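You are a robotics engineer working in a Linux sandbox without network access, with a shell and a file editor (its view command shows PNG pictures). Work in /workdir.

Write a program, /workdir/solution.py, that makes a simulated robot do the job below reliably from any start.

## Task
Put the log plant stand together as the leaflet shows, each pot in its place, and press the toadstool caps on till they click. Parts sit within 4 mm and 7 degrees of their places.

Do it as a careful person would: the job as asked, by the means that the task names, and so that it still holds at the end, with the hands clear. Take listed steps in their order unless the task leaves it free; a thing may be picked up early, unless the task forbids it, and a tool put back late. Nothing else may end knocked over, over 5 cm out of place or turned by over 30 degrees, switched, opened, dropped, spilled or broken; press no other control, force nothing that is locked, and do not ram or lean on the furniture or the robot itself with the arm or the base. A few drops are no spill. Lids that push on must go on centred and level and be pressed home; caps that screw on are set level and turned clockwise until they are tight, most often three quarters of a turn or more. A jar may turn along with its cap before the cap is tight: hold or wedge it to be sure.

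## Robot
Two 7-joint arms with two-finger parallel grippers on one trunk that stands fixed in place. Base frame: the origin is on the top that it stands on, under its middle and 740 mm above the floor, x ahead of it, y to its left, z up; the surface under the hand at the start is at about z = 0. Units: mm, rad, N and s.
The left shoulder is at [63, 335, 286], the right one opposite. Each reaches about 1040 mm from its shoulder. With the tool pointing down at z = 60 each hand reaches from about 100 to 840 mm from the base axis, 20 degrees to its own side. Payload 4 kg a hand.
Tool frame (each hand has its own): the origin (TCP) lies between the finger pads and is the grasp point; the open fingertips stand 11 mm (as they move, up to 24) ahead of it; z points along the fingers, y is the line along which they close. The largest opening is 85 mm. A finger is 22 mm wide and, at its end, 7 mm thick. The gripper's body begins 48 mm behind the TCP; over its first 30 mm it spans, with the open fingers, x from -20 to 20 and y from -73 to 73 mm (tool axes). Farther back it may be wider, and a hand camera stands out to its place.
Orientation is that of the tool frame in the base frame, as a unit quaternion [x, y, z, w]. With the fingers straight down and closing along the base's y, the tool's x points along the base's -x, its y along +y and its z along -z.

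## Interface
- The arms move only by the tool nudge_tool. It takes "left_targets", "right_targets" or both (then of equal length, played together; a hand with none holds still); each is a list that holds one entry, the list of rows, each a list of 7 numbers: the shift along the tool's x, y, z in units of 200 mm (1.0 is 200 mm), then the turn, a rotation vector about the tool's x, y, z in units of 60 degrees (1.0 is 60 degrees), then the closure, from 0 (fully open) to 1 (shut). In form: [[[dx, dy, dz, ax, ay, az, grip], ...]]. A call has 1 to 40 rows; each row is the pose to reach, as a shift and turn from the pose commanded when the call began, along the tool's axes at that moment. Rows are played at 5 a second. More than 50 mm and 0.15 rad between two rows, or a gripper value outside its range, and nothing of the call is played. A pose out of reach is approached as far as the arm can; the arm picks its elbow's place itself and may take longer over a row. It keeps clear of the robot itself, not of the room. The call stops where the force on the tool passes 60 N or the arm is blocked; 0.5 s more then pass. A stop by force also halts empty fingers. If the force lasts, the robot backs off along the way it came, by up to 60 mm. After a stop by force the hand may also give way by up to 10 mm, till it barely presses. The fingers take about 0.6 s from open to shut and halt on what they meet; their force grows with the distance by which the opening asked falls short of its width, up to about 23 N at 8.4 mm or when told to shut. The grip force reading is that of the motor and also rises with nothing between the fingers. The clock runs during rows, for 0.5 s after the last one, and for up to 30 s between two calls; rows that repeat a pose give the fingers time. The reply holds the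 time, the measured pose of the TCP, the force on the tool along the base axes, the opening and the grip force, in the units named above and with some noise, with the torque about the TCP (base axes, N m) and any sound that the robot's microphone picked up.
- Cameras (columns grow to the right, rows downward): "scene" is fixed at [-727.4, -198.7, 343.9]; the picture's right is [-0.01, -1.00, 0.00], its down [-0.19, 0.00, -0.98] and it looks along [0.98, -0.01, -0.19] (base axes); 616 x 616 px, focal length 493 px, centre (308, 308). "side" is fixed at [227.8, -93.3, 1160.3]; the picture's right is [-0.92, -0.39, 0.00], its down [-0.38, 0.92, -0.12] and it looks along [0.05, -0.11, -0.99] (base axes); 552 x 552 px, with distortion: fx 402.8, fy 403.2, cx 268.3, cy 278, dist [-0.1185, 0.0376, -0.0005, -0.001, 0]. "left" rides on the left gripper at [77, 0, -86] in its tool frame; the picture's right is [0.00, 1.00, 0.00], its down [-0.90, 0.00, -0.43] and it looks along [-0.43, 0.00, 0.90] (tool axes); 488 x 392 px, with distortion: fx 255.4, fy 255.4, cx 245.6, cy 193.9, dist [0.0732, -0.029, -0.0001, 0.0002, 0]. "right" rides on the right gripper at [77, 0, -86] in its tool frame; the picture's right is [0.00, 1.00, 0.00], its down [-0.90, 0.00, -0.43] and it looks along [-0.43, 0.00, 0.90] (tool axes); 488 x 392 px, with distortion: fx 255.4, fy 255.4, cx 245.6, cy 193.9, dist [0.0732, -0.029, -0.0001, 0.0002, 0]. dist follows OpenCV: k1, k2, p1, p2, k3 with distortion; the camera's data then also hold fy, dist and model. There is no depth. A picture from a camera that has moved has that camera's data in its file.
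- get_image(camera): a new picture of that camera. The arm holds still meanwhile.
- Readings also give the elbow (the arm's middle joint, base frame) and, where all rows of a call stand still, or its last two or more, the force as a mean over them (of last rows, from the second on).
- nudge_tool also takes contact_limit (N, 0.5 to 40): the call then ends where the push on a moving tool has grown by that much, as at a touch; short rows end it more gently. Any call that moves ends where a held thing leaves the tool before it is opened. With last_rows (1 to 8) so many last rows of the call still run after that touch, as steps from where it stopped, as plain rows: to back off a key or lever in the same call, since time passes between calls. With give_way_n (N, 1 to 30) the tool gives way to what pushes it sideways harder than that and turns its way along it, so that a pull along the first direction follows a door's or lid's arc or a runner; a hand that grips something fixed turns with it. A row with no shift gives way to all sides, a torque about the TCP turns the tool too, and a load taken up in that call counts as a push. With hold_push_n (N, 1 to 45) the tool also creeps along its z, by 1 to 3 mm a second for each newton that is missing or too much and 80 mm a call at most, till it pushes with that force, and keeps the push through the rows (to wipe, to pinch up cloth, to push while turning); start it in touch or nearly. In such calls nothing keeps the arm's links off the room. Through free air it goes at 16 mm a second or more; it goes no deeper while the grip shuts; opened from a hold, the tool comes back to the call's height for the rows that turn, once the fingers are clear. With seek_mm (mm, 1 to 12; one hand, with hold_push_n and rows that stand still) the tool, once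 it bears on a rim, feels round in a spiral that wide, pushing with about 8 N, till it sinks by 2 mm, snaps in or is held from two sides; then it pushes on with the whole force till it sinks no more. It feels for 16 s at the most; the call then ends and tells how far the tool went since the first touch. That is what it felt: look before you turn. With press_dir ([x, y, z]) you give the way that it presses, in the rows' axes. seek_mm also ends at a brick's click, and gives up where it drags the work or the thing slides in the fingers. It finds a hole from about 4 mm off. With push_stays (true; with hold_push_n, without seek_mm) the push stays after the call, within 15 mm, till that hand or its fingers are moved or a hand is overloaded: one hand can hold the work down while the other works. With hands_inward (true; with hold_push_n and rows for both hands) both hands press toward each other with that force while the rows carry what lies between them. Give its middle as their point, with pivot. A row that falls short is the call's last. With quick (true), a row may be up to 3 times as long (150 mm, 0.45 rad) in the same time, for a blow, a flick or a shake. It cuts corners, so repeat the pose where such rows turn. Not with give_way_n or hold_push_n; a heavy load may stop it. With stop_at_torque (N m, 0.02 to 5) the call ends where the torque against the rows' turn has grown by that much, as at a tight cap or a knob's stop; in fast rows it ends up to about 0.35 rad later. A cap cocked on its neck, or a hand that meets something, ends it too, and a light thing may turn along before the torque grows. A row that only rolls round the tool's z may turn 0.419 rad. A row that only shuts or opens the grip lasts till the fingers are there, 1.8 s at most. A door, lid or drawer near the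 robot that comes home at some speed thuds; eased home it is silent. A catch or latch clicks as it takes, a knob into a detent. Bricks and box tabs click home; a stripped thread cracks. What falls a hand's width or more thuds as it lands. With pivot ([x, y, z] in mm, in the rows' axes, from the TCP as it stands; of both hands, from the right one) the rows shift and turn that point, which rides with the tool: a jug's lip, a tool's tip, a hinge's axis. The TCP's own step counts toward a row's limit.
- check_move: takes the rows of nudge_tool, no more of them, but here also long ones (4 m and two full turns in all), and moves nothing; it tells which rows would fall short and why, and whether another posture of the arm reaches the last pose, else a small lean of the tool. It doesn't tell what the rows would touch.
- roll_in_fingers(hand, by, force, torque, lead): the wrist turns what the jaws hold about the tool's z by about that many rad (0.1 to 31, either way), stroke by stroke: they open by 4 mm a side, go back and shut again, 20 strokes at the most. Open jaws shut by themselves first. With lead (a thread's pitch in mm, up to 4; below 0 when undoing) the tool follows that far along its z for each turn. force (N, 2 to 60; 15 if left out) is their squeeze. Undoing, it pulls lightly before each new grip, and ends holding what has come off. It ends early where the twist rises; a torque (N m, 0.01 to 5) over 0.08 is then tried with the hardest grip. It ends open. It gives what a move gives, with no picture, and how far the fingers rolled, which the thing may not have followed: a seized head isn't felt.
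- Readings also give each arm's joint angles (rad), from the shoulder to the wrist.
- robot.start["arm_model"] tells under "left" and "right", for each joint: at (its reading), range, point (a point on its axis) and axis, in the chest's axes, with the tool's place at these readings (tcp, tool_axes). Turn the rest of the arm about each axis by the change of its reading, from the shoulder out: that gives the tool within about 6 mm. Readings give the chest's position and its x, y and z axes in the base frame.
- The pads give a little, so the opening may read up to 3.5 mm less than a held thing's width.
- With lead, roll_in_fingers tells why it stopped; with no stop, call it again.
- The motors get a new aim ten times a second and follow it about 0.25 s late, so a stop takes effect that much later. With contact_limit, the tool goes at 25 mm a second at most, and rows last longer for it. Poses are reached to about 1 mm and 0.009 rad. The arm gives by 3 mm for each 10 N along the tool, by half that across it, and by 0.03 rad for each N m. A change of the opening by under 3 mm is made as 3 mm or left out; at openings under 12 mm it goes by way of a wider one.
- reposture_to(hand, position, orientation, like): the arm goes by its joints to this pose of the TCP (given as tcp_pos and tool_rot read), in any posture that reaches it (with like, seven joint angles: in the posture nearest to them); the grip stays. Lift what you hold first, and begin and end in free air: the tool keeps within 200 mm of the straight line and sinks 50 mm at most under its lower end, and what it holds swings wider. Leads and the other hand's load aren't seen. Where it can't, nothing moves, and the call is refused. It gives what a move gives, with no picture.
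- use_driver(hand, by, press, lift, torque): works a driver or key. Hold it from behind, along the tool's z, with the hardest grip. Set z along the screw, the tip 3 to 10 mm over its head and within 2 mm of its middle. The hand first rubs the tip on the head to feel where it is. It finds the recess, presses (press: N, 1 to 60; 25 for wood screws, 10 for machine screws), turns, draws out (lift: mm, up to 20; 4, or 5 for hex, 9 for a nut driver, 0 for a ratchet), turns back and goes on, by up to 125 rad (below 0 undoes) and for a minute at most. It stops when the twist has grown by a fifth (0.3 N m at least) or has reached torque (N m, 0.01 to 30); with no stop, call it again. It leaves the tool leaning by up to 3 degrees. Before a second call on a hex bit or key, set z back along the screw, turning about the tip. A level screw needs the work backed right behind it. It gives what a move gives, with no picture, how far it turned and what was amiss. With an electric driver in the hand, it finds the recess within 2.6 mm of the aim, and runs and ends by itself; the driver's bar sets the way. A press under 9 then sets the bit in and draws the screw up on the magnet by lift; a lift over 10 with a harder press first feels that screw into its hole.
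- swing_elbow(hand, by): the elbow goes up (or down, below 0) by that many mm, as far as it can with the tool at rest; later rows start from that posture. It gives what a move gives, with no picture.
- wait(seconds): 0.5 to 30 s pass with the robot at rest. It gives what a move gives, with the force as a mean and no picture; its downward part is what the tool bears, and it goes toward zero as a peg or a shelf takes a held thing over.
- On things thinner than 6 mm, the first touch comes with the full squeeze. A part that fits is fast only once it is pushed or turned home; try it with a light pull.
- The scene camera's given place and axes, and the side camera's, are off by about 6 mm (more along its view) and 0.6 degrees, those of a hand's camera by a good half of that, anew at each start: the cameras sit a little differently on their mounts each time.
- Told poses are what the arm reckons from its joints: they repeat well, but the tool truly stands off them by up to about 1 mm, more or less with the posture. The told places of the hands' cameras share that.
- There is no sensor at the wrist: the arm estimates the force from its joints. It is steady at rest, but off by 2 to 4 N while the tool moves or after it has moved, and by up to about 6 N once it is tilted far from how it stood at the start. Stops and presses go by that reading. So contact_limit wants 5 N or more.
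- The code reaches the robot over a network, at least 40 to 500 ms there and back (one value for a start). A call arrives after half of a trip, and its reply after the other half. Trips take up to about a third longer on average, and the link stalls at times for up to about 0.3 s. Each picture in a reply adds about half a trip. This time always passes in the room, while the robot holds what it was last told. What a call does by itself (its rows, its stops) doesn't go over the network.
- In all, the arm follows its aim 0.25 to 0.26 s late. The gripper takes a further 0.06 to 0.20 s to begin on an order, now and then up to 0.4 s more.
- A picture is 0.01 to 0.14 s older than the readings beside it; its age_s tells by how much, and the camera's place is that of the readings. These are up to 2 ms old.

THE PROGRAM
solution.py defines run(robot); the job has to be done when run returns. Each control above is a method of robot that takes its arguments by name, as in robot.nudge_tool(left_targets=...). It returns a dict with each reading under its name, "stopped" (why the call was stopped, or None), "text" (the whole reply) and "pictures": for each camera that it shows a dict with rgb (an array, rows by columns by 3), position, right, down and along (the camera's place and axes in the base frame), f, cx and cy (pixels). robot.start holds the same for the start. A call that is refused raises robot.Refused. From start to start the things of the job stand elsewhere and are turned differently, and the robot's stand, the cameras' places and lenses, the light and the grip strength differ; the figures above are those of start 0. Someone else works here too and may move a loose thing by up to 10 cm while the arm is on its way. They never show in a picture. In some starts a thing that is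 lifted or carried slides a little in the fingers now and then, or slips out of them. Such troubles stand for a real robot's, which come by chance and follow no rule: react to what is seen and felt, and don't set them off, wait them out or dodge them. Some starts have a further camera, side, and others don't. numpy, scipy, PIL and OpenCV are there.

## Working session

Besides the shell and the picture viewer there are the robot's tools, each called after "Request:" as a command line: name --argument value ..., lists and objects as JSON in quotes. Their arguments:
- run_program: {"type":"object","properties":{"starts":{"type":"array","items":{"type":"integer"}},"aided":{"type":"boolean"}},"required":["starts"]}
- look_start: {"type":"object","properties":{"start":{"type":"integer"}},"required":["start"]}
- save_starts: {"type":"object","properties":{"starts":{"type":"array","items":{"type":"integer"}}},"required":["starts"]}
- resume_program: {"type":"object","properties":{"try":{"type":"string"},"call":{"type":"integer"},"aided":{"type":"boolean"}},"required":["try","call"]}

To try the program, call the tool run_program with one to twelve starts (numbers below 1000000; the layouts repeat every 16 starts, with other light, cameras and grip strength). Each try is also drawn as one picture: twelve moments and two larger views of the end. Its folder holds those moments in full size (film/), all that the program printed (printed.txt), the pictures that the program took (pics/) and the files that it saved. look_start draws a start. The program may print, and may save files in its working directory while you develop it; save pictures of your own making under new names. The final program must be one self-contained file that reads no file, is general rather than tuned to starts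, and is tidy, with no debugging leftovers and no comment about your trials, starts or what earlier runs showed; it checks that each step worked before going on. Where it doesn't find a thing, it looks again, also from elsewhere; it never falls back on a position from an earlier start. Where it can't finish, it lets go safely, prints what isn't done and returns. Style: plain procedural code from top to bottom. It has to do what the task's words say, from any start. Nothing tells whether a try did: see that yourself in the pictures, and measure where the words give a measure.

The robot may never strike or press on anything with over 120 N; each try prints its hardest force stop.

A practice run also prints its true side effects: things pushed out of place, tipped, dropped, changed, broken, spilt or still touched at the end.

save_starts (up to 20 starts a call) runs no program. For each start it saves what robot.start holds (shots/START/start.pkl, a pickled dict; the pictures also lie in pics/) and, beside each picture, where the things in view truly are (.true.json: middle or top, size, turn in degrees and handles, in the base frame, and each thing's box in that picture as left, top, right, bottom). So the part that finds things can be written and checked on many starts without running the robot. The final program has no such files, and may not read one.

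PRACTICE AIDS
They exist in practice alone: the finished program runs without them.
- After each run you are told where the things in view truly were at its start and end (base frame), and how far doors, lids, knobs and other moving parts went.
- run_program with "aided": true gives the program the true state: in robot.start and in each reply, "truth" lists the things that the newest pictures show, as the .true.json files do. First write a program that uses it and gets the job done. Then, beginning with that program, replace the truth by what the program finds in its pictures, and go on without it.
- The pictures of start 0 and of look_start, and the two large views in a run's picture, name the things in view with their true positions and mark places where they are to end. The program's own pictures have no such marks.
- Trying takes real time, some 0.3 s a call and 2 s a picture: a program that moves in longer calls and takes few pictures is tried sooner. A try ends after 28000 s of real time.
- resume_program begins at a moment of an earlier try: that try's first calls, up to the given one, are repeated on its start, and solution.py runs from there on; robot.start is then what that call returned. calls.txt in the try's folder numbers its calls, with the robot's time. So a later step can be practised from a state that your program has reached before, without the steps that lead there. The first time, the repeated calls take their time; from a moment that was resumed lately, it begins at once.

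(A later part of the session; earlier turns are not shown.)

```bash
cd /workdir; cat src/p3a_view.py src/p3b_model.py src/p3c_room.py src/p3d_parts.py
```

```text
# ---------------------------------------------------------------- pictures

def make_view(picture):
    view = SimpleNamespace(
        rgb=picture["rgb"], told_eye=np.array(picture["position"], float),
        told_axes=np.column_stack([picture["right"], picture["down"], picture["along"]]),
        focal=np.array([picture["f"], picture.get("fy") or picture["f"]]), centre=np.array([picture["cx"], picture["cy"]]),
        dist=np.zeros(5) if picture.get("dist") is None else np.array(picture["dist"]))
    return remount(view, np.zeros(6))


def look(job, camera):
    view = make_view(job.robot.get_image(camera=camera)["pictures"][camera])
    view.hand = camera if camera in HANDS else None
    if view.hand:
        arm = job.arms[camera]
        view.told_eye = arm.position + arm.rot @ CAMERA_AT
        develop(remount(view, arm.mount), arm.white)
    mask_robot(job, view)
    return view


def remount(view, mount):
    """Corrects the camera's told place by a shift and a turn along its own axes."""
    view.eye = view.told_eye + view.told_axes @ mount[:3]
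    view.axes = view.told_axes @ Rotation.from_rotvec(mount[3:]).as_matrix()
    return view


def project(view, points):
    """The pixels that show these points; points behind the camera land outside the picture."""
    seen = (points - view.eye) @ view.axes
    depth = np.maximum(seen[..., 2], np.hypot(seen[..., 0], seen[..., 1]) / 1.5 + 1e-6)
    x, y = seen[..., 0] / depth, seen[..., 1] / depth
    k1, k2, p1, p2, k3 = view.dist
    r2 = x * x + y * y
    gain = 1 + r2 * (k1 + r2 * (k2 + r2 * k3))
    return np.stack([x * gain + 2 * p1 * x * y + p2 * (r2 + 2 * x * x),
                     y * gain + 2 * p2 * x * y + p1 * (r2 + 2 * y * y)], -1) * view.focal + view.centre


def pick(image, pixels):
    """The image's values between its pixels; zero outside of it."""
    flat = pixels.reshape(-1, 2).astype(np.float32)
    padded = np.vstack([flat, np.zeros((-len(flat) % 256 or 256, 2), np.float32)]).reshape(-1, 256, 2)
    values = cv2.remap(image, padded, None, cv2.INTER_LINEAR)
    return values.reshape(-1, *image.shape[2:])[:len(flat)].reshape(pixels.shape[:-1] + image.shape[2:])


def blurred(image, width):
    return cv2.GaussianBlur(np.float32(image), (0, 0), width)


def table_colour(views):
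    """The colour that the table top has in this camera: the commonest light, nearly grey one."""
    rgb = np.vstack([blurred(view.rgb, 1.5)[::4, ::4].reshape(-1, 3) for view in views])
    chroma = chroma_of(rgb) / (rgb.mean(1, keepdims=True) + 8)
    light = (rgb.mean(1) > 0.6 * np.percentile(rgb.mean(1), 90)) & (np.abs(chroma - [0.05, 0.1]).max(1) < 0.17)
    middle = np.median(chroma[light], 0)
    return np.median(rgb[light & (np.abs(chroma - middle).max(1) < 0.06)], 0)


def chroma_of(rgb):
    return np.stack([rgb[..., 0] - rgb[..., 1], (rgb[..., 0] + rgb[..., 1]) / 2 - rgb[..., 2]], -1)


def develop(view, white):
    """Adds maps to a view: how well each pixel fits each colour, its edges, and its woody warmth."""
    rgb = blurred(view.rgb, 0.8) / np.float32(white)
    light, chroma = rgb.mean(-1) + 0.06, chroma_of(rgb)
    red, yellow = np.moveaxis(chroma / light[..., None], -1, 0)
    level = np.log(light)
    view.colours = np.empty((len(COLOURS), *light.shape), np.uint8)
    for i, (name, (hue, least, most, darkest, brightest)) in enumerate(COLOURS.items()):
        c, s = np.float32(np.cos(np.radians(hue))), np.float32(np.sin(np.radians(hue)))
        along, across = red * c + yellow * s, yellow * c - red * s
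        nearest = np.clip(along, least, most)
        spread = 0.012 + 0.005 / light + (0.25 if name in ("leaf", "moss", "soil") else 0.08) * np.abs(nearest)
        off = (np.hypot(along - nearest, across) / spread) ** 2 + ((level - np.clip(level, darkest, brightest)) / 0.4) ** 2
        view.colours[i] = (120 if name == "white" else 200) * np.exp(-off / 2) + 0.5
    layers = np.dstack([light, 2.5 * chroma])
    local = blurred(light, 3)[..., None] * 8
    gx, gy = cv2.Sobel(layers, -1, 1, 0) / local, cv2.Sobel(layers, -1, 0, 1) / local
    tensor = np.dstack([(gx * gx).sum(-1), (gx * gy).sum(-1), (gy * gy).sum(-1)])
    view.edges = tensor / (blurred(np.sqrt(tensor[..., 0] + tensor[..., 2]), 4)[..., None] + 0.03) ** 2
    view.warmth = rgb[..., 0] - rgb[..., 2]
    return view


def vote(fits):
    """Values of a colour map as votes for that colour, from -1 to 1."""
    return np.float32(fits) / 100 - 1


def blot(view, mask, points):
    """Clears the mask where the body that these points span shows."""
    if ((points - view.eye) @ view.axes[:, 2]).max() > 5:
        cv2.fillConvexPoly(mask, cv2.convexHull(np.int32(np.round(project(view, points)))), 0)


def blot_balls(view, mask, centres, radii):
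    for centre, radius in zip(centres, radii):
        span = np.linalg.norm(centre - view.eye)
        sight = (centre - view.eye) / span
        if span > radius + 5 and sight @ view.axes[:, 2] > 0.62 - radius / span:
            blot(view, mask, centre + circle(sight, radius * span / np.sqrt(span ** 2 - radius ** 2), 12))


def hull_of(part, margin=0.0):
    shape = SHAPES[part.kind]
    rim = part.foot + circle(part.axis, shape["radius"] + margin, 14)
    return np.vstack([rim, rim + shape["height"] * part.axis])


def mask_robot(job, view):
    """Notes which pixels are free of the arms, of what they hold and of the mast."""
    view.free = np.ones(view.rgb.shape[:2], np.float32)
    for arm in job.arms.values():
        balls = hand_balls(arm.gap, arm.held)
        centres, radii = link_balls(forward(arm, arm.q)[2])
        blot_balls(view, view.free, centres[0], radii - 4)
        blot_balls(view, view.free, arm.shoulder * [1, 1, 0] + np.arange(30, 290, 40)[:, None] * UP, [50] * 7)
        blot_balls(view, view.free, arm.position + balls[:, :3] @ arm.rot.T, balls[:, 3] + 3)
    blot(view, view.free, np.vstack([50 * ring(14), 50 * ring(14) + 72 * UP]))
    blot(view, view.free, np.array([(x, y, z) for x in (-120, 72) for y in (-28, 28) for z in (72, 95.0)]))
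    rise = np.arange(0, 760, 20)[:, None]
    blot_balls(view, view.free, [-5, 0, 95] + rise * [-0.25, 0, 1], [22] * len(rise))


def mask_of(job, view, behind=None):
    """The pixels that are free of the robot, the leaflet and the known parts; or only of those in front of a part."""
    mask = view.free.copy()
    face = [(x, y, z) for x in np.linspace(-218, 218, 9) for y, z in ((-106, 0), (-28, 136), (52, 272), (100, 0))]
    if behind is None:
        blot(view, mask, on_table(job.leaflet, np.array(face)[:, :2], np.array(face)[:, 2]))
    for part in job.parts:
        if behind is None or np.linalg.norm(middle_of(part) - view.eye) < np.linalg.norm(middle_of(behind) - view.eye) - 1:
            blot(view, mask, hull_of(part, 1.0))
    return mask


# ---------------------------------------------------------------- how the parts look

def make_model(profile):
    """Points on a part's faces and rims, its profile's slopes, and a mask of its inside by radius and height."""
    corners = np.array([(0, 0)] + [corner[:2] for corner in profile], float)
    runs = np.diff(corners, axis=0)
    normals = unit(runs[:, ::-1] * [1, -1])
    faces, rims, slopes = [], [], []
    for i, (_, _, colour) in enumerate(profile):
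        length = np.linalg.norm(runs[i])
        count = int(np.ceil(length / 2.5))
        crisp = colour not in ("soil", "leaf")
        for r, z in corners[i] + runs[i] * (np.arange(count)[:, None] + 0.5) / count:
            out = ring(max(3, int(r * 1.8)), len(faces))
            area = 2 * np.pi * r * length / count / len(out)
            faces += [(*(r * o + z * UP), *(normals[i, 0] * o + normals[i, 1] * UP), area, list(COLOURS).index(colour)) for o in out]
            slopes += [(r, z, *normals[i])] * crisp
        r, z = corners[i + 1]
        if r > 0 and crisp:
            sharp = normals[i] @ normals[i + 1] < 0.8 or colour != profile[i + 1][2]
            rims += [(*(r * o + z * UP), *np.cross(UP, o), *(normals[i, 0] * o + normals[i, 1] * UP),
                      *(normals[i + 1, 0] * o + normals[i + 1, 1] * UP), sharp) for o in ring(int(r * 2.5))]
    solid = cv2.fillPoly(np.zeros((500, 130), np.uint8), [np.int32(corners * 4)], 1)
    solid = cv2.erode(solid, np.ones((5, 5), np.uint8)) * (np.arange(500) > 2)[:, None]
    faces = np.random.default_rng(0).permutation(np.array(faces))
    return SimpleNamespace(faces=faces, rims=np.array(rims), slopes=np.array(slopes), solid=np.float32(solid))


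def ring(count, phase=0.0):
    angles = phase + np.arange(count) * 2 * np.pi / count
    return np.column_stack([np.cos(angles), np.sin(angles), 0 * angles])


def frames_of(axes):
    """Rotations whose third columns are these axes."""
    first = unit(np.cross(axes, np.where(np.abs(axes[..., 2:]) > 0.7, [0.0, 1.0, 0.0], UP)))
    return np.stack([first, np.cross(axes, first), axes], -1)


def in_sight(model, points, eye):
    """Which of these points of a part the part itself doesn't hide from the eye; all in the part's frame."""
    way = points[:, None] + unit(eye - points)[:, None] * np.geomspace(1.5, 60, 14)[:, None]
    return pick(model.solid, 4 * np.stack([np.hypot(way[..., 0], way[..., 1]), way[..., 2]], -1)).max(1) < 0.5


def outlines(model, eye):
    """Points on the edges that a part shows to the eye, and the way that each edge runs; in the part's frame."""
    r, z, out, up = model.slopes.T
    cosine = (out * r - up * (eye[2] - z)) / (out * np.hypot(*eye[:2]) + 1e-9)
    below, above = (np.sum(model.rims[:, k:k + 3] * (eye - model.rims[:, :3]), 1) > 0 for k in (6, 9))
    edges = [model.rims[(below != above) | (below & (model.rims[:, 12] > 0)), :6]]
    for sign in (1, -1):
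        angle = np.arctan2(eye[1], eye[0]) + sign * np.arccos(np.clip(cosine, -1, 1))
        points = np.column_stack([r * np.cos(angle), r * np.sin(angle), z])
        normals = np.column_stack([out * np.cos(angle), out * np.sin(angle), up])
        edges.append(np.hstack([points, unit(np.cross(normals, eye - points))])[np.abs(cosine) < 1])
    edges = np.vstack(edges)
    edges = edges[in_sight(model, edges[:, :3], eye)]
    return edges[:, :3], edges[:, 3:]


def middle_of(part):
    return part.foot + part.axis * SHAPES[part.kind]["height"] / 2


def looks_of(job, part, view, mask):
    """The edges and patches of colour that the view should show of the part, and the share of it in sight."""
    model, frame = job.models[part.kind], frames_of(part.axis)
    eye = (view.eye - part.foot) @ frame
    points, runs = outlines(model, eye)
    points, runs = part.foot + points @ frame.T, runs @ frame.T
    pixels = project(view, points)
    clear = pick(mask, pixels) > 0.9
    runs = unit(project(view, points + runs) - pixels)[clear]
    faces = model.faces[:500]
    areas = faces[:, 6] * np.sum(faces[:, 3:6] * unit(eye - faces[:, :3]), 1)
    shown = np.flatnonzero(areas > 0)[:200]
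    shown = shown[in_sight(model, faces[shown, :3], eye)]
    patches = part.foot + faces[shown, :3] @ frame.T
    weights = areas[shown] / areas[shown].sum() * (pick(mask, project(view, patches)) > 0.9)
    return SimpleNamespace(view=view, points=np.vstack([points[clear], patches]), runs=runs, weights=weights,
                           colours=faces[shown, 7].astype(int), share=weights.sum(), edge_count=len(points))


def agreement(looks, middle, moves):
    """How well the picture's edges and colours agree with these looks, after each small shift and turn."""
    view, count = looks.view, len(looks.runs)
    points = looks.points + moves[:, None, :3] + np.cross(moves[:, None, 3:], looks.points - middle)
    pixels = project(view, points)
    xx, xy, yy = np.moveaxis(pick(view.edges, pixels[:, :count]), -1, 0)
    x, y = looks.runs.T
    along = np.maximum(xx * x * x + 2 * xy * x * y + yy * y * y, 0)
    edges = (np.sqrt(np.maximum(xx + yy - along, 0)) - np.sqrt(along)).sum(1) / looks.edge_count
    colours = sum(vote(pick(view.colours[c], pixels[:, count:][:, looks.colours == c])) @ looks.weights[looks.colours == c]
                  for c in np.unique(looks.colours))
    return edges, colours


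def fit_part(job, part, views, masks, freedom, rounds=6):
    """The pose near the part's own that best fits the views; freedom's rows are its likely shifts and turns."""
    part = make_part(part.kind, part.foot, part.axis)
    freedom = np.array(freedom, float)
    moved = np.zeros(len(freedom))
    for reach in list(np.geomspace(1.2, 0.15 / np.abs(freedom[:, :3]).max(), rounds)) + [0]:
        looks = [looks_of(job, part, view, mask) for view, mask in zip(views, masks)]
        looks = [one for one in looks if one.share > 0.25]
        part.seen = sum(one.share for one in looks)
        part.edges = part.colours = 0.0
        if not looks:
            break
        tries = job.random.normal(0, reach, (50 * len(freedom) + 20 if reach else 1, len(freedom)))
        tries[0] = 0
        middle = middle_of(part)
        edges, colours = np.sum([agreement(one, middle, tries @ freedom) for one in looks], 0) / part.seen
        best = np.argmax(edges + colours - 0.02 * np.sum((moved + tries) ** 2, 1))
        moved += tries[best]
        shift, turn = np.split(tries[best] @ freedom, 2)
        part.axis = Rotation.from_rotvec(turn).apply(part.axis)
        part.foot = middle + shift - part.axis * SHAPES[part.kind]["height"] / 2
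        part.edges, part.colours = edges[best], colours[best]
    part.merit = part.edges + part.colours
    return part


def on_the_flat(spread):
    return spread * np.eye(6)[:2]


# ---------------------------------------------------------------- finding the leaflet, the wall and the slab

def search_flat(job, score, middle, spread, count, size):
    """The pose (x, y, yaw) that scores best, and its score: many are tried, and the best are varied ever less."""
    poses = np.array(middle) + np.array(spread) * job.random.uniform(-1, 1, (count, 3))
    for step, keep in zip((20, 14, 9, 6, 4, 2, 0), (120, 60, 30, 15, 8, 4, 1)):
        scores = np.concatenate([score(some.T[..., None]) for some in np.array_split(poses, len(poses) // 500 + 1)])
        best = poses[np.argsort(-scores)[:keep]]
        poses = np.vstack([best, np.repeat(best, 20, 0) + job.random.normal(0, step, (20 * keep, 3)) * [1, 1, 1 / size]])
    return best[0], scores.max()


def darkness_of(view):
    return -np.log(blurred(view.rgb[..., 2], (0.008 if view.hand else 0.012) * view.focal[0]) + 15)


def search_leaflet(job, views, middle, spread, count):
    """The leaflet's pose within this range, or None if the views don't show it."""
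    across, up = (a.ravel() for a in np.meshgrid(np.arange(-202, 205, 15), np.arange(8, 305, 15)))
    printed = np.max([dark * np.clip((1 - np.hypot((across - u) / a, (up - v) / b)) * min(a, b) / 12 + 0.5, 0, 1)
                      for u, v, a, b, dark in DRAWINGS], 0)
    maps = [np.dstack([darkness_of(view), view.free]) for view in views]

    def score(poses):
        points = np.float32(on_table(poses, np.column_stack([across, up / 2 - 100]), 0.866 * up))
        total = 0
        for view, image in zip(views, maps):
            dark, free = np.moveaxis(pick(image, project(view, points)), -1, 0)
            free = free > 0.999
            shown = free.sum(1, keepdims=True) + 1e-6
            a, b = ((v - (v * free).sum(1, keepdims=True) / shown) * free for v in (dark, printed))
            likeness = (a * b).sum(1) / np.sqrt(((a * a).sum(1) + 1) * ((b * b).sum(1) + 1))
            total += likeness * np.abs(likeness) * shown[:, 0] / len(up)
        return total

    pose, best = search_flat(job, score, middle, spread, count, 170)
    return pose if best > 0.3 else None


def find_wall(job, views):
    """The line, behind the leaflet, where the light table top meets the dark wall."""
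    along = np.arange(-800, 800, 10.0)
    guess = np.append(on_table(job.leaflet, (0, 120))[:2], job.leaflet[2])
    maps = [np.dstack([darkness_of(view), mask_of(job, view)]) for view in views]

    def score(poses):
        total = -np.abs(in_frame(guess, on_table(poses, (0, 0)))[:, 0]).sum(1) / 4 - 60 * np.abs(poses[2, :, 0] - guess[2])
        for view, image in zip(views, maps):
            front, back = (pick(image, project(view, on_table(poses, np.column_stack([along, 0 * along + y])))) for y in (-9, 9))
            free = np.minimum(front[..., 1], back[..., 1]) > 0.999
            total += (np.clip(back[..., 0] - front[..., 0], 0, 1.3) * free).sum(1) * (1 if view.hand else 0.5)
        return total

    return search_flat(job, score, guess, (30, 30, 0.08), 600, 600)[0]


def slab_outline():
    """Points round the slab's pale face, and the outward way at each."""
    radius = CubicSpline(np.arange(0, 361, 10), SLAB_RADII + SLAB_RADII[:1], bc_type="periodic")
    points = radius(np.arange(144) * 2.5)[:, None] * ring(144)[:, :2]
    return points, unit(np.roll(points, -1, 0) - np.roll(points, 1, 0))[:, ::-1] * [1, -1]


def search_slab(job, views, middle, spread):
    """Roughly where the slab lies within this area; None if the views don't show it."""
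    points, outward = slab_outline()
    spots = np.vstack([points[::6] - 7 * outward[::6], points[3::6] + 14 * outward[3::6], points[::18] / 2,
                       SLAB_LEAF + 4 * ring(4)[:, :2]])
    weights = np.repeat([[1, 0], [-0.6, 0], [1, 0], [0, 2]], [24, 24, 8, 4], 0)
    maps = [np.dstack([vote(view.colours[list(COLOURS).index(name)]) * mask_of(job, view) for name in ("tan", "moss")]) for view in views]

    def score(poses):
        placed = on_table(poses, spots, SLAB_TOP)
        return sum((pick(image, project(view, placed)) * weights).sum((1, 2)) for view, image in zip(views, maps))

    pose, best = search_flat(job, score, (*middle, 0), (spread, spread, np.pi), int(spread ** 2 / 25) + 2000, 40)
    return pose if best > 22 else None


def slab_edges(view, mask, slab, reach):
    """The outline's points at which the wood's edge shows within reach, how far out, and how many are in sight."""
    points, outward = slab_outline()
    steps = np.arange(-reach - 2, reach + 2.1, 0.25)
    pixels = project(view, on_table(slab, points[:, None] + steps[:, None] * outward[:, None], SLAB_TOP))
    warmth, in_view = pick(view.warmth, pixels), pick(mask, pixels).min(1) > 0.99
    drop, steps = warmth[:, :-8] - warmth[:, 8:], steps[4:-4]
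    steepest = steps[drop.argmax(1)]
    weights = np.maximum(drop - drop.max(1, keepdims=True) / 2, 0) * (np.abs(steps - steepest[:, None]) < 2.5)
    found = in_view & (np.abs(steepest) < reach + 1) & (drop.max(1) > 0.06)
    return points[found], outward[found], (weights @ steps)[found] / weights[found].sum(1), in_view.sum()


def fit_slab(job, views, slab, doubt, calibrate=False):
    """Fits the slab's outline to the views, from a pose that may be off by doubt.

    With calibrate, the cameras' mounts are fitted too, and a small error in the arm's pose at each view.
    Gives the pose, and for each view the number of points in sight and the share of them that fit."""
    masks = [mask_of(job, view) for view in views]
    spreads = np.concatenate([[doubt, doubt, doubt / 100], np.repeat([3.5, 0.0075] * 2 + [0.5, 0.0015] * len(views), 3) * calibrate])
    state = np.zeros(len(spreads))
    nudges = np.diag([0.1, 0.1, 0.001] + [0.1] * 3 + [0.001] * 3)
    for reach in np.geomspace(max(2.5 * doubt, 3), 2, 20 if calibrate else 7):
        rows, misses, fits = [np.eye(len(state))], [-state], []
        change = state * spreads
        for i, (view, mask) in enumerate(zip(views, masks)):
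            shared, own = 3 + 6 * HANDS.index(view.hand) + np.arange(6), 15 + 6 * i + np.arange(6)
            pose, mount = slab + change[:3], job.arms[view.hand].mount * (not calibrate) + change[shared] + change[own]
            points, outward, off, count = slab_edges(remount(view, mount), mask, pose, reach)
            at, across, along = (project(view, on_table(pose, points + way, SLAB_TOP)) for way in (0, outward, outward[:, ::-1] * [1, -1]))
            normal = unit(along - at)[:, ::-1] * [1, -1]
            miss = off * np.sum((across - at) * normal, 1)
            slopes = [np.sum((project(remount(view, mount + d[3:]), on_table(pose + d[:3], points, SLAB_TOP)) - at) * normal, 1) / d.sum()
                      for d in nudges]
            row = np.zeros((len(points), len(state)))
            row[:, np.concatenate([[0, 1, 2], shared, own])] = np.column_stack(slopes + slopes[3:])
            weight = 1 / (0.8 * np.hypot(1, off / (0.25 * reach)))
            rows.append(row * spreads * weight[:, None])
            misses.append(miss * weight)
            fits.append((count, np.sum(np.abs(off) < 1) / max(count, 1), np.abs(state[own]).max()))
            remount(view, mount)
        state += np.linalg.lstsq(np.vstack(rows), np.concatenate(misses), rcond=None)[0]
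    change = state * spreads
    counts, shares, strains = np.array(fits).T
    return SimpleNamespace(pose=slab + change[:3], mounts=change[3:15].reshape(2, 6), counts=counts, shares=shares, strains=strains)


# ---------------------------------------------------------------- finding the parts

def make_part(kind, foot, axis=UP, step=None):
    """A part; step is the number of the leaflet's step that it fills, or None while it is loose."""
    return SimpleNamespace(kind=kind, foot=foot, axis=axis, step=step, clicked=False)


def foot_height(kind, axis):
    """How high the middle of a part's foot is above the surface on which the part rests with this axis."""
    radii, heights = np.array([corner[:2] for corner in SHAPES[kind]["profile"]]).T
    return np.max(radii * np.hypot(*axis[:2]) - heights * axis[2])


def rest_axes(kind):
    """The ways in which a fallen part may come to lie."""
    axes = []
    for tilt in np.radians(SHAPES[kind]["rests"]):
        axes += list(np.sin(tilt) * ring(1 if tilt > 3 else 16) + np.cos(tilt) * UP)
    return axes


def colour_votes(job, kind, views, masks, feet, axis):
    """How well the views' colours agree with a part that has its foot at each of these places."""
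    faces, frame = job.models[kind].faces[:90], frames_of(axis)
    colours = faces[:, 7].astype(int)
    votes, seen = np.zeros(len(feet)), np.zeros(len(feet))
    for view, mask in zip(views, masks):
        which = np.flatnonzero(pick(mask, project(view, feet + axis * SHAPES[kind]["height"] / 2)) > 0)
        areas = np.maximum(unit(view.eye - feet[which]) @ frame @ faces[:, 3:6].T, 0) * faces[:, 6]
        pixels = project(view, feet[which, None] + faces[:, :3] @ frame.T)
        weights = areas / areas.sum(1, keepdims=True) * pick(mask, pixels)
        seen[which] += weights.sum(1)
        for c in np.unique(colours):
            votes[which] += np.sum(vote(pick(view.colours[c], pixels[:, colours == c])) * weights[:, colours == c], 1)
    return (votes - 0.3) / (seen + 0.3)


def likely_places(job, kind, views, masks, cells, axes):
    """Parts of this kind, at the places among these cells where the colours speak for one, the likeliest first."""
    faces = job.models[kind].faces
    telling = faces[faces[:, 7] != list(COLOURS).index("white")]
    key = np.average(telling[:, 2], weights=telling[:, 6])
    hints = [np.dstack([vote(cv2.dilate(view.colours[np.unique(telling[:, 7]).astype(int)].max(0), np.ones((5, 5)))) * mask, mask])
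             for view, mask in zip(views, masks)]
    floors = cells + np.where(to_slab(job, cells + SLAB_TOP / 2 * UP) < 0, SLAB_TOP, 0)[:, None] * UP
    found, hinted = [], {}
    for axis in axes:
        height = round(foot_height(kind, axis) + key * axis[2], 1)
        if height not in hinted:
            hint, seen = sum(pick(image, project(view, floors + height * UP)) for view, image in zip(views, hints)).T
            hinted[height] = floors[hint > 0.1 * seen + 0.1] + height * UP
        feet = hinted[height] - key * axis
        votes = colour_votes(job, kind, views, masks, feet, axis)
        found += [(votes[i], make_part(kind, feet[i], axis)) for i in np.argsort(-votes)[:600] if votes[i] > -0.35]
    places = []
    for _, part in sorted(found, key=lambda one: -one[0]):
        if all(np.linalg.norm(middle_of(part) - middle_of(other)) > 1.3 * SHAPES[kind]["radius"] for other in places):
            places.append(part)
    return places


def resting_freedom(part, spread):
    """The shifts and turns that a part's pose may be off by while it rests on something."""
    if abs(part.axis[2]) > 0.99:
        return on_the_flat(spread)
    across = unit(np.cross(UP, part.axis))
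    return np.vstack([on_the_flat(spread), [0, 0, 0.3 * spread, 0, 0, 0], [0, 0, 0, *(0.04 * spread * UP)], [0, 0, 0, *(0.02 * spread * across)]])


def refit(job, part, views, freedom):
    """Fits a part to the three nearest views that show it."""
    middle = middle_of(part)
    views = [view for view in views if pick(view.free, project(view, middle[None]))[0] > 0.9]
    views = sorted(views, key=lambda view: np.linalg.norm(view.eye - middle))[:6]
    masks = [mask_of(job, view, part) for view in views]
    best = np.argsort([pick(mask, project(view, middle[None]))[0] < 0.9 for view, mask in zip(views, masks)], kind="stable")[:3]
    return fit_part(job, part, [views[i] for i in best], [masks[i] for i in best], freedom)
```

```bash
cd /workdir; cat src/p4_plan.py src/p5_stock.py
```

```text
# ---------------------------------------------------------------- choosing grips

def open_gap(kind):
    return SHAPES[kind]["width"] + 14


def pad_reach(cosine):
    """How far a fingertip reaches past the point that it pinches, along a line at this cosine to the finger."""
    return 6 * np.abs(cosine) + 11 * np.sqrt(np.maximum(1 - cosine ** 2, 0))


def over_floor(gap, positions, tools, floor):
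    """These TCP positions, raised where the fingertips, at this opening, would touch the floor."""
    down = -tools[..., 2, 2]
    lowest = floor + 1 + pad_reach(down) + (tip_ahead(gap) - 6) * down
    return positions + np.maximum(lowest - positions[..., 2], 0)[..., None] * UP


def floor_of(part):
    return part.foot[2] - foot_height(part.kind, part.axis)


def grip_positions(part, tools):
    """Where the TCP stands when the fingers, turned like this, hold the part."""
    shape, fingers = SHAPES[part.kind], tools[..., 2]
    pinch = part.foot + (shape["grip"] + pad_reach(fingers @ part.axis))[..., None] * part.axis
    return over_floor(shape["width"], pinch - (tip_ahead(shape["width"]) - 6) * fingers, tools, floor_of(part))


def set_positions(held, places, tools):
    """Where the TCP stands when the held part rests on these places."""
    feet = places + foot_height(held.kind, tools.reshape(-1, 3, 3)[0] @ held.axis) * UP
    return over_floor(SHAPES[held.kind]["width"], feet - tools @ held.foot, tools, places[..., 2])


def in_hand(part, position, tool):
    """The part in the tool's frame; the jaws turn it square to their line of closing."""
    return make_part(part.kind, (part.foot - position) @ tool, unit(part.axis @ tool * [1, 0, 1]))


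def held_part(arm):
    return make_part(arm.held.kind, arm.position + arm.rot @ arm.held.foot, arm.rot @ arm.held.axis)


def righting_tilt(axis):
    """The tool's tilt that stands a part with this axis in the hand upright, or the nearest, and what then lacks."""
    wanted = np.arctan2(axis[..., 0], -axis[..., 2])
    tilt = np.clip(wanted, TILTS.min(), TILTS.max())
    return tilt, np.abs(wanted - tilt)


def approaches(job, arm, positions, tools, balls, held_balls, part):
    """Ways straight down to these poses at a part: each has its postures at the top and the bottom, and a cost."""
    but = [part, job.slab] if to_slab(job, positions[0] * [1, 1, 0]) < 0 else [part]
    both = np.vstack([balls, held_balls])
    gaps = np.array([hand_clearance(job, positions + h * UP, tools, balls if h < 90 else both, -100, but) for h in HEIGHTS])
    gaps[0, hand_clearance(job, positions, tools, balls, 0, [part]) < -1.5] = -1
    least = np.minimum.accumulate(gaps)
    best = np.argmax(np.minimum(gaps, 18) - HEIGHTS[:, None] / 40 - 100 * (least <= 0) - 500 * (HEIGHTS[:, None] < 90), 0)
    lifts, gaps = HEIGHTS[best], least[best, np.arange(len(best))]
    sight = positions[:, None] + np.linspace(0.35, 0.8, 4)[:, None] * (tools @ CAMERA_AT)[:, None]
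    hidden = to_work(job, sight, but).min(1) < 8
    usable = np.flatnonzero(gaps > 0)
    tops, which = postures(arm, positions[usable] + lifts[usable, None] * UP, tools[usable])
    which = usable[which]
    q, gap, room = tops, gaps[which], joint_room(arm, tops)
    for share in (1, 0.66, 0.33, -0.05):
        if not len(q):
            break
        q, reached = follow(arm, q, positions[which] + share * lifts[which, None] * UP, tools[which], 3)
        room = np.minimum(room, joint_room(arm, q))
        gap = np.minimum(gap, arm_clearance(job, arm, q, both, alone=True))
        good = reached & (room > 0.07) & (gap > 0) & (np.abs(q[:, 3]) > 0.3)
        q, tops, which, gap, room = q[good], tops[good], which[good], gap[good], room[good]
    cost = 6 * np.exp(-gap / 7) + 10 * np.maximum(0.3 - room, 0) + lifts[which] / 150 + 3 * hidden[which]
    cost += job.unease * job.random.random(len(positions))[which]
    return [SimpleNamespace(arm=arm, part=part, top=tops[k], bottom=q[k], position=positions[i], tool=tools[i], lift=lifts[i], cost=cost[k])
            for k, i in enumerate(which)]


def ways_to_take(job, arm, part, tilt):
    tools = tool_down(YAWS + np.arctan2(part.axis[1], part.axis[0]), tilt)
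    tools = tools[np.abs(tools[:, :, 1] @ part.axis) < 0.27]
    positions = grip_positions(part, tools)
    holding = hand_balls(SHAPES[part.kind]["width"], in_hand(part, positions[0], tools[0]))
    return approaches(job, arm, positions, tools, hand_balls(open_gap(part.kind)), holding, part)


def ways_to_set(job, arm, held, places, part=None, righted=1.0):
    """Ways to stand the held part on one of these places, with the tool leant by this share of what rights the part."""
    tools = tool_down(np.tile(YAWS, len(places)), righted * righting_tilt(held.axis)[0])
    positions = set_positions(held, np.repeat(places, len(YAWS), 0), tools)
    holding = hand_balls(SHAPES[held.kind]["width"], held)
    return approaches(job, arm, positions, tools, hand_balls(open_gap(held.kind)), holding, part)


def total_cost(way):
    return way.cost + 0.7 * joint_distance(way.top, way.arm.q)


def plan_grips(job, parts, seat=None):
    """Ways to take one of these parts so that the same hand can stand it on the seat, or else on the table."""
    plans = []
    for tilt in TILTS if seat is None else TILTS[:5]:
        if seat is not None and plans and min(map(total_cost, plans)) < 4 + 4 * abs(tilt):
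            break
        for part in parts:
            for arm in job.arms.values():
                takes = ways_to_take(job, arm, part, tilt)
                if takes and seat is not None:
                    puts = ways_to_set(job, arm, in_hand(part, takes[0].position, takes[0].tool), seat[None], part)
                    tops, costs = np.array([put.top for put in puts]), np.array([put.cost for put in puts])
                    takes = takes if puts else []
                for take in takes:
                    put_tilt, lacking = righting_tilt(part.axis @ take.tool)
                    take.cost += 2 * (abs(tilt) + tilt ** 2 + put_tilt ** 4) + 25 * lacking
                    take.cost += 0 if seat is None else (joint_distance(take.top, tops) + costs).min()
                plans += takes
    return plans


def ways_to_press(job, cap):
    """Ways to bring shut fingertips down on a cap."""
    ways = []
    for tilt in TILTS[:7]:
        tools = tool_down(YAWS, tilt)
        positions = cap.foot + (SHAPES["cap"]["height"] + 7 * abs(np.sin(tilt))) * UP - tip_ahead(0) * tools[:, :, 2]
        for arm in job.arms.values():
            ways += approaches(job, arm, positions, tools, hand_balls(0), hand_balls(0), cap)
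        if ways:
            break
    return ways


def ways_to_push(job, part):
    """Ways to set shut fingertips beside a part, each with a stroke that pushes it out to where it has more room."""
    own, shut, middle = np.array(part_balls(part)), hand_balls(0), middle_of(part)
    but = [part, job.slab] if floor_of(part) > SLAB_TOP / 2 else [part]
    ways = []
    for yaw, heading in zip(YAWS, ring(len(YAWS))):
        centres = own[:, :3] + np.outer([0, 10, 20, 35, 55], heading)[:, None]
        room = (np.minimum.reduce([to_work(job, centres, but), to_room(job, centres), to_robot(job, centres)]) - own[:, 3]).min(1)
        if room.min() < min(room[0], 5) - 2.5:
            continue
        tools = tool_down(yaw + np.repeat(YAWS[::6], 5), np.tile(TILTS[:5], 4))
        behind = np.max((middle - own[:, :3]) @ heading + own[:, 3]) + 19
        tips = middle * [1, 1, 0] - behind * heading
        positions = over_floor(0, tips - (tip_ahead(0) - 6) * tools[:, :, 2], tools, floor_of(part) + 2)
        stroke = 65 * heading
        clear = np.min([hand_clearance(job, positions + t * stroke, tools, shut, 0, but) for t in (0.25, 0.5, 0.75, 1)], 0) > 0
        for arm in job.arms.values() if clear.any() else ():
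            for way in approaches(job, arm, positions[clear], tools[clear], shut, shut, None):
                way.stroke, way.cost = stroke, way.cost - min(room[-1], 45) / 3
                ways.append(way)
    return [way for way in sorted(ways, key=total_cost)[:100] if can_slide(job, way.arm, way.bottom, way.position + way.stroke, way.tool)]


def can_slide(job, arm, q, position, tool):
    q, reached = follow(arm, q, position, tool, 6)
    return reached[0] and joint_room(arm, q)[0] > 0.05 and arm_clearance(job, arm, q, hand_balls(0), alone=True)[0] > 0


def gets_hemmed_in(job, part):
    """Whether the stand, once built up to this part's turn, would leave the fingers no good way to it."""
    turn = max(step for step, (kind, _, _) in enumerate(STEPS) if kind == part.kind)
    later = SimpleNamespace(**vars(job))
    later.parts, later.unease = [make_part(STEPS[step][0], seat_of(job, step)) for step in range(turn)], 0
    ways = (way for tilt in TILTS[:7] for arm in job.arms.values() for way in ways_to_take(later, arm, part, tilt))
    return to_slab(job, part.foot) < 170 and not any(way.cost < 6 for way in ways)


def free_places(job):
    """Some places on the table that are near the slab and well clear of everything."""
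    cells = table_cells(job, 30, 480, -690) + 10 * UP
    room = np.minimum.reduce([to_work(job, cells), to_room(job, cells) - 40, to_robot(job, cells) - 50])
    worth = np.minimum(room, 130) - 0.25 * np.linalg.norm(cells[:, :2] - job.slab[:2], axis=1) + job.random.normal(0, 25, len(cells))
    return cells[np.argsort(np.where(room > 65, -worth, 1000 - room))[:16]] * [1, 1, 0]


# ---------------------------------------------------------------- taking stock

def table_cells(job, pitch, half_width, front):
    return on_table(job.wall, np.mgrid[-half_width:half_width:pitch, front:-30:pitch].reshape(2, -1).T)


def seat_of(job, step):
    _, peg, height = STEPS[step]
    return on_table(job.slab, PEGS[peg], height)


def survey(job, scatter):
    """Views of the whole table top; with scatter (mm), from new places and sides."""
    views = []
    for spot in SURVEY_SPOTS:
        yaws = YAWS[:12] + job.random.uniform(0, 2 * np.pi) if scatter else YAWS
        for spread in (scatter, scatter + 70):
            arm = bring_camera(job, job.arms.values(), on_table(job.wall, job.random.normal(spot, spread)), tool_down(yaws), 380)
            if arm is not None:
                views.append(look(job, arm.hand))
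                break
    return views


def look_round(job, arms, spot, height, tilt=0.0):
    """Views of a spot from three sides."""
    views, first = [], job.random.uniform(0, 2 * np.pi)
    for side in range(3):
        yaws = first + np.radians(120 * side + np.arange(-45, 46, 15))
        for higher, lean in ((0, tilt), (45, tilt), (45, 0.0), (100, 0.0)):
            arm = bring_camera(job, arms, spot, tool_down(yaws, lean), height + higher)
            if arm is not None:
                views.append(look(job, arm.hand))
                break
    return views


def find_leaflet(job):
    """Finds the leaflet, and by it roughly the wall. The hands turn their cameras round till it shows."""
    for attempt in range(5):
        views = [look(job, camera) for camera in job.robot.start["pictures"] if attempt or camera != "side"]
        job.leaflet = search_leaflet(job, views, (450, 0, -np.pi / 2), (350, 600, np.pi / 2), 20000 * (1 + attempt))
        if job.leaflet is not None:
            job.wall = np.append(on_table(job.leaflet, (0, 120))[:2], job.leaflet[2])
            return
        for arm in job.arms.values():
            rolled = np.append(arm.q[:6], (arm.q[6] + 3.8) % 5.2 - 2.6)
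            run_path(job, arm, [rolled])
    raise Setback("the leaflet is not to be seen")


def balance_colours(job, views):
    for hand, arm in job.arms.items():
        own = [view for view in views if view.hand == hand]
        if own:
            arm.white = table_colour(own)
        for view in own:
            develop(view, arm.white)


def calibrate(job, views, height):
    """Adds views of the slab by each hand to these, and finds from them how the cameras sit on the hands."""
    earlier = len(views)
    for arm in job.arms.values():
        views += look_round(job, [arm], on_table(job.slab, (0, 0), SLAB_TOP), height)
    balance_colours(job, views)
    fit = fit_slab(job, views, job.slab, 6, calibrate=True)
    if np.any((fit.counts > 40)[earlier:] & (fit.shares < 0.4)[earlier:]):
        raise Setback("the views of the slab disagree")
    job.slab = fit.pose
    for arm, mount in zip(job.arms.values(), fit.mounts):
        arm.mount = mount


def get_bearings(job):
    """Finds the room, the slab and the parts, and calibrates the hands' cameras."""
    if job.leaflet is None:
        find_leaflet(job)
    views = survey(job, 60 * (job.unease > 0))
    balance_colours(job, views)
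    leaflet = search_leaflet(job, views, job.leaflet, (25, 25, 0.1), 300)
    job.leaflet = job.leaflet if leaflet is None else leaflet
    job.wall, job.wall_doubt = find_wall(job, views), 0.01
    job.slab = search_slab(job, views, on_table(job.wall, (0, -420))[:2], 450)
    if job.slab is None:
        raise Setback("the slab is not to be seen")
    calibrate(job, views, 300)
    find_loose_parts(job, views)
    job.floor = 45
    calibrate(job, views, 170)


def track_slab(job, views, doubt):
    """Brings the slab's pose, and that of the parts on it, up to date; tells how far it has gone."""
    fit = fit_slab(job, views, job.slab, doubt)
    if fit.counts.sum() < 15:
        return 0.0
    if fit.shares @ fit.counts < 0.45 * fit.counts.sum():
        rough = search_slab(job, views, job.slab[:2], 130 + 40 * job.unease)
        fit = None if rough is None else fit_slab(job, views, rough, 5)
        if fit is None or fit.shares @ fit.counts < max(0.6 * fit.counts.sum(), 45):
            raise Setback("the slab is not where it was")
    gone = np.linalg.norm(on_table(fit.pose, list(PEGS.values())) - on_table(job.slab, list(PEGS.values())), axis=1).max()
    job.slab = fit.pose
    for part in job.parts:
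        if part.step is not None:
            part.foot = seat_of(job, part.step)
    return gone


def is_there(fit):
    return fit.edges > 0.3 and fit.colours > -0.6


def is_seated(job, part, views):
    """Whether the views leave no doubt that the part is on its seat, or don't show that seat."""
    snug = refit(job, part, views, on_the_flat(1))
    askew = refit(job, part, views, ANY_WAY)
    off = np.linalg.norm(askew.foot - part.foot) > 4 or askew.axis[2] < np.cos(np.radians(7))
    return not snug.seen or (is_there(snug) and not (off and snug.seen > 1.5 and askew.merit > snug.merit + 0.25))


def stack_on(job, peg):
    return sorted((part for part in job.parts if part.step is not None and STEPS[part.step][1] == peg), key=lambda part: part.step)


def forget(job, part):
    job.parts = [other for other in job.parts if other is not part]


def missing_kinds(job):
    known = [part.kind for part in job.parts] + [arm.held.kind for arm in job.arms.values() if arm.held is not None]
    return [kind for kind in SHAPES if known.count(kind) < sum(step[0] == kind for step in STEPS)]


def open_steps(job):
    """For each peg, the first step that is not done."""
    done = [part.step for part in job.parts]
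    left = [[step for step, (_, on, _) in enumerate(STEPS) if on == peg and step not in done] for peg in PEGS]
    return sorted(steps[0] for steps in left if steps)


def candidates(job, views, fallen):
    """Fits of the missing parts to the views: standing on the table, or with fallen anywhere and in any pose."""
    cells = table_cells(job, 5, 720 if fallen else 560, -800)
    masks = [mask_of(job, view) for view in views]
    if not fallen:
        cells = cells[to_slab(job, cells) > 0]
        for view, mask in zip(views, masks):
            blot(view, mask, np.vstack([on_table(job.slab, slab_outline()[0] * 1.08, z) for z in (0, SLAB_TOP)]))
    fits = []
    for kind in missing_kinds(job):
        places = likely_places(job, kind, views, masks, cells, [UP] + (rest_axes(kind) if fallen else []))
        fits += [refit(job, part, views, resting_freedom(part, 4)) for part in places[:6]]
        if fallen:
            fits += [refit(job, make_part(kind, seat_of(job, step)), views, ANY_WAY) for step in open_steps(job)]
    return sorted(fits, key=lambda fit: -fit.merit)


def search_parts(job, views):
    """Notes the loose parts that the views show beyond doubt; gives the likeliest places of those still missing."""
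    job.parts = [part for part in job.parts if part.step is not None]
    hunches = {}
    for fallen in (False, True):
        for fit in candidates(job, views, fallen) if missing_kinds(job) else ():
            shape = SHAPES[fit.kind]
            taken = any(to_part(middle_of(fit), part) < min(shape["radius"], shape["height"] / 2) - 9 for part in job.parts)
            if taken or fit.kind not in missing_kinds(job):
                continue
            if fit.merit > shape["sure"] and fit.edges > 0.35:
                job.parts.append(fit)
            elif fallen:
                hunches.setdefault(fit.kind, middle_of(fit))
    return [spot for kind, spot in hunches.items() if kind in missing_kinds(job)]


def find_loose_parts(job, views):
    """Finds the loose parts in these views; for those that don't show, looks closer and from elsewhere."""
    hunches, more = search_parts(job, views), []
    for attempt in range(4):
        if not missing_kinds(job):
            break
        if attempt % 2:
            views, more = survey(job, 90), []
        for spot in hunches[:2] if attempt % 2 == 0 else ():
            more += look_round(job, job.arms.values(), spot, 230 + spot[2])
        hunches = search_parts(job, views + more)
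    for part in job.parts:
        for step in open_steps(job) if part.step is None else ():
            seated = make_part(STEPS[step][0], seat_of(job, step), UP, step)
            if seated.kind == part.kind and np.linalg.norm(seated.foot - part.foot) < 3 and part.axis[2] > 0.995:
                part.foot, part.axis, part.step = seated.foot, UP, step


def take_stock(job):
    """Looks at the slab and at what is on it and, if the hands are free, finds all loose parts anew."""
    views = look_round(job, job.arms.values(), on_table(job.slab, (0, 0), 70), 340, tilt=-0.3)
    if not views:
        raise Setback("no camera gets to the slab")
    track_slab(job, views, 3)
    for peg in PEGS:
        for part in reversed(stack_on(job, peg)):
            if is_seated(job, part, views):
                break
            forget(job, part)
    if open_steps(job) and all(arm.held is None for arm in job.arms.values()):
        find_loose_parts(job, views + survey(job, 0))
```

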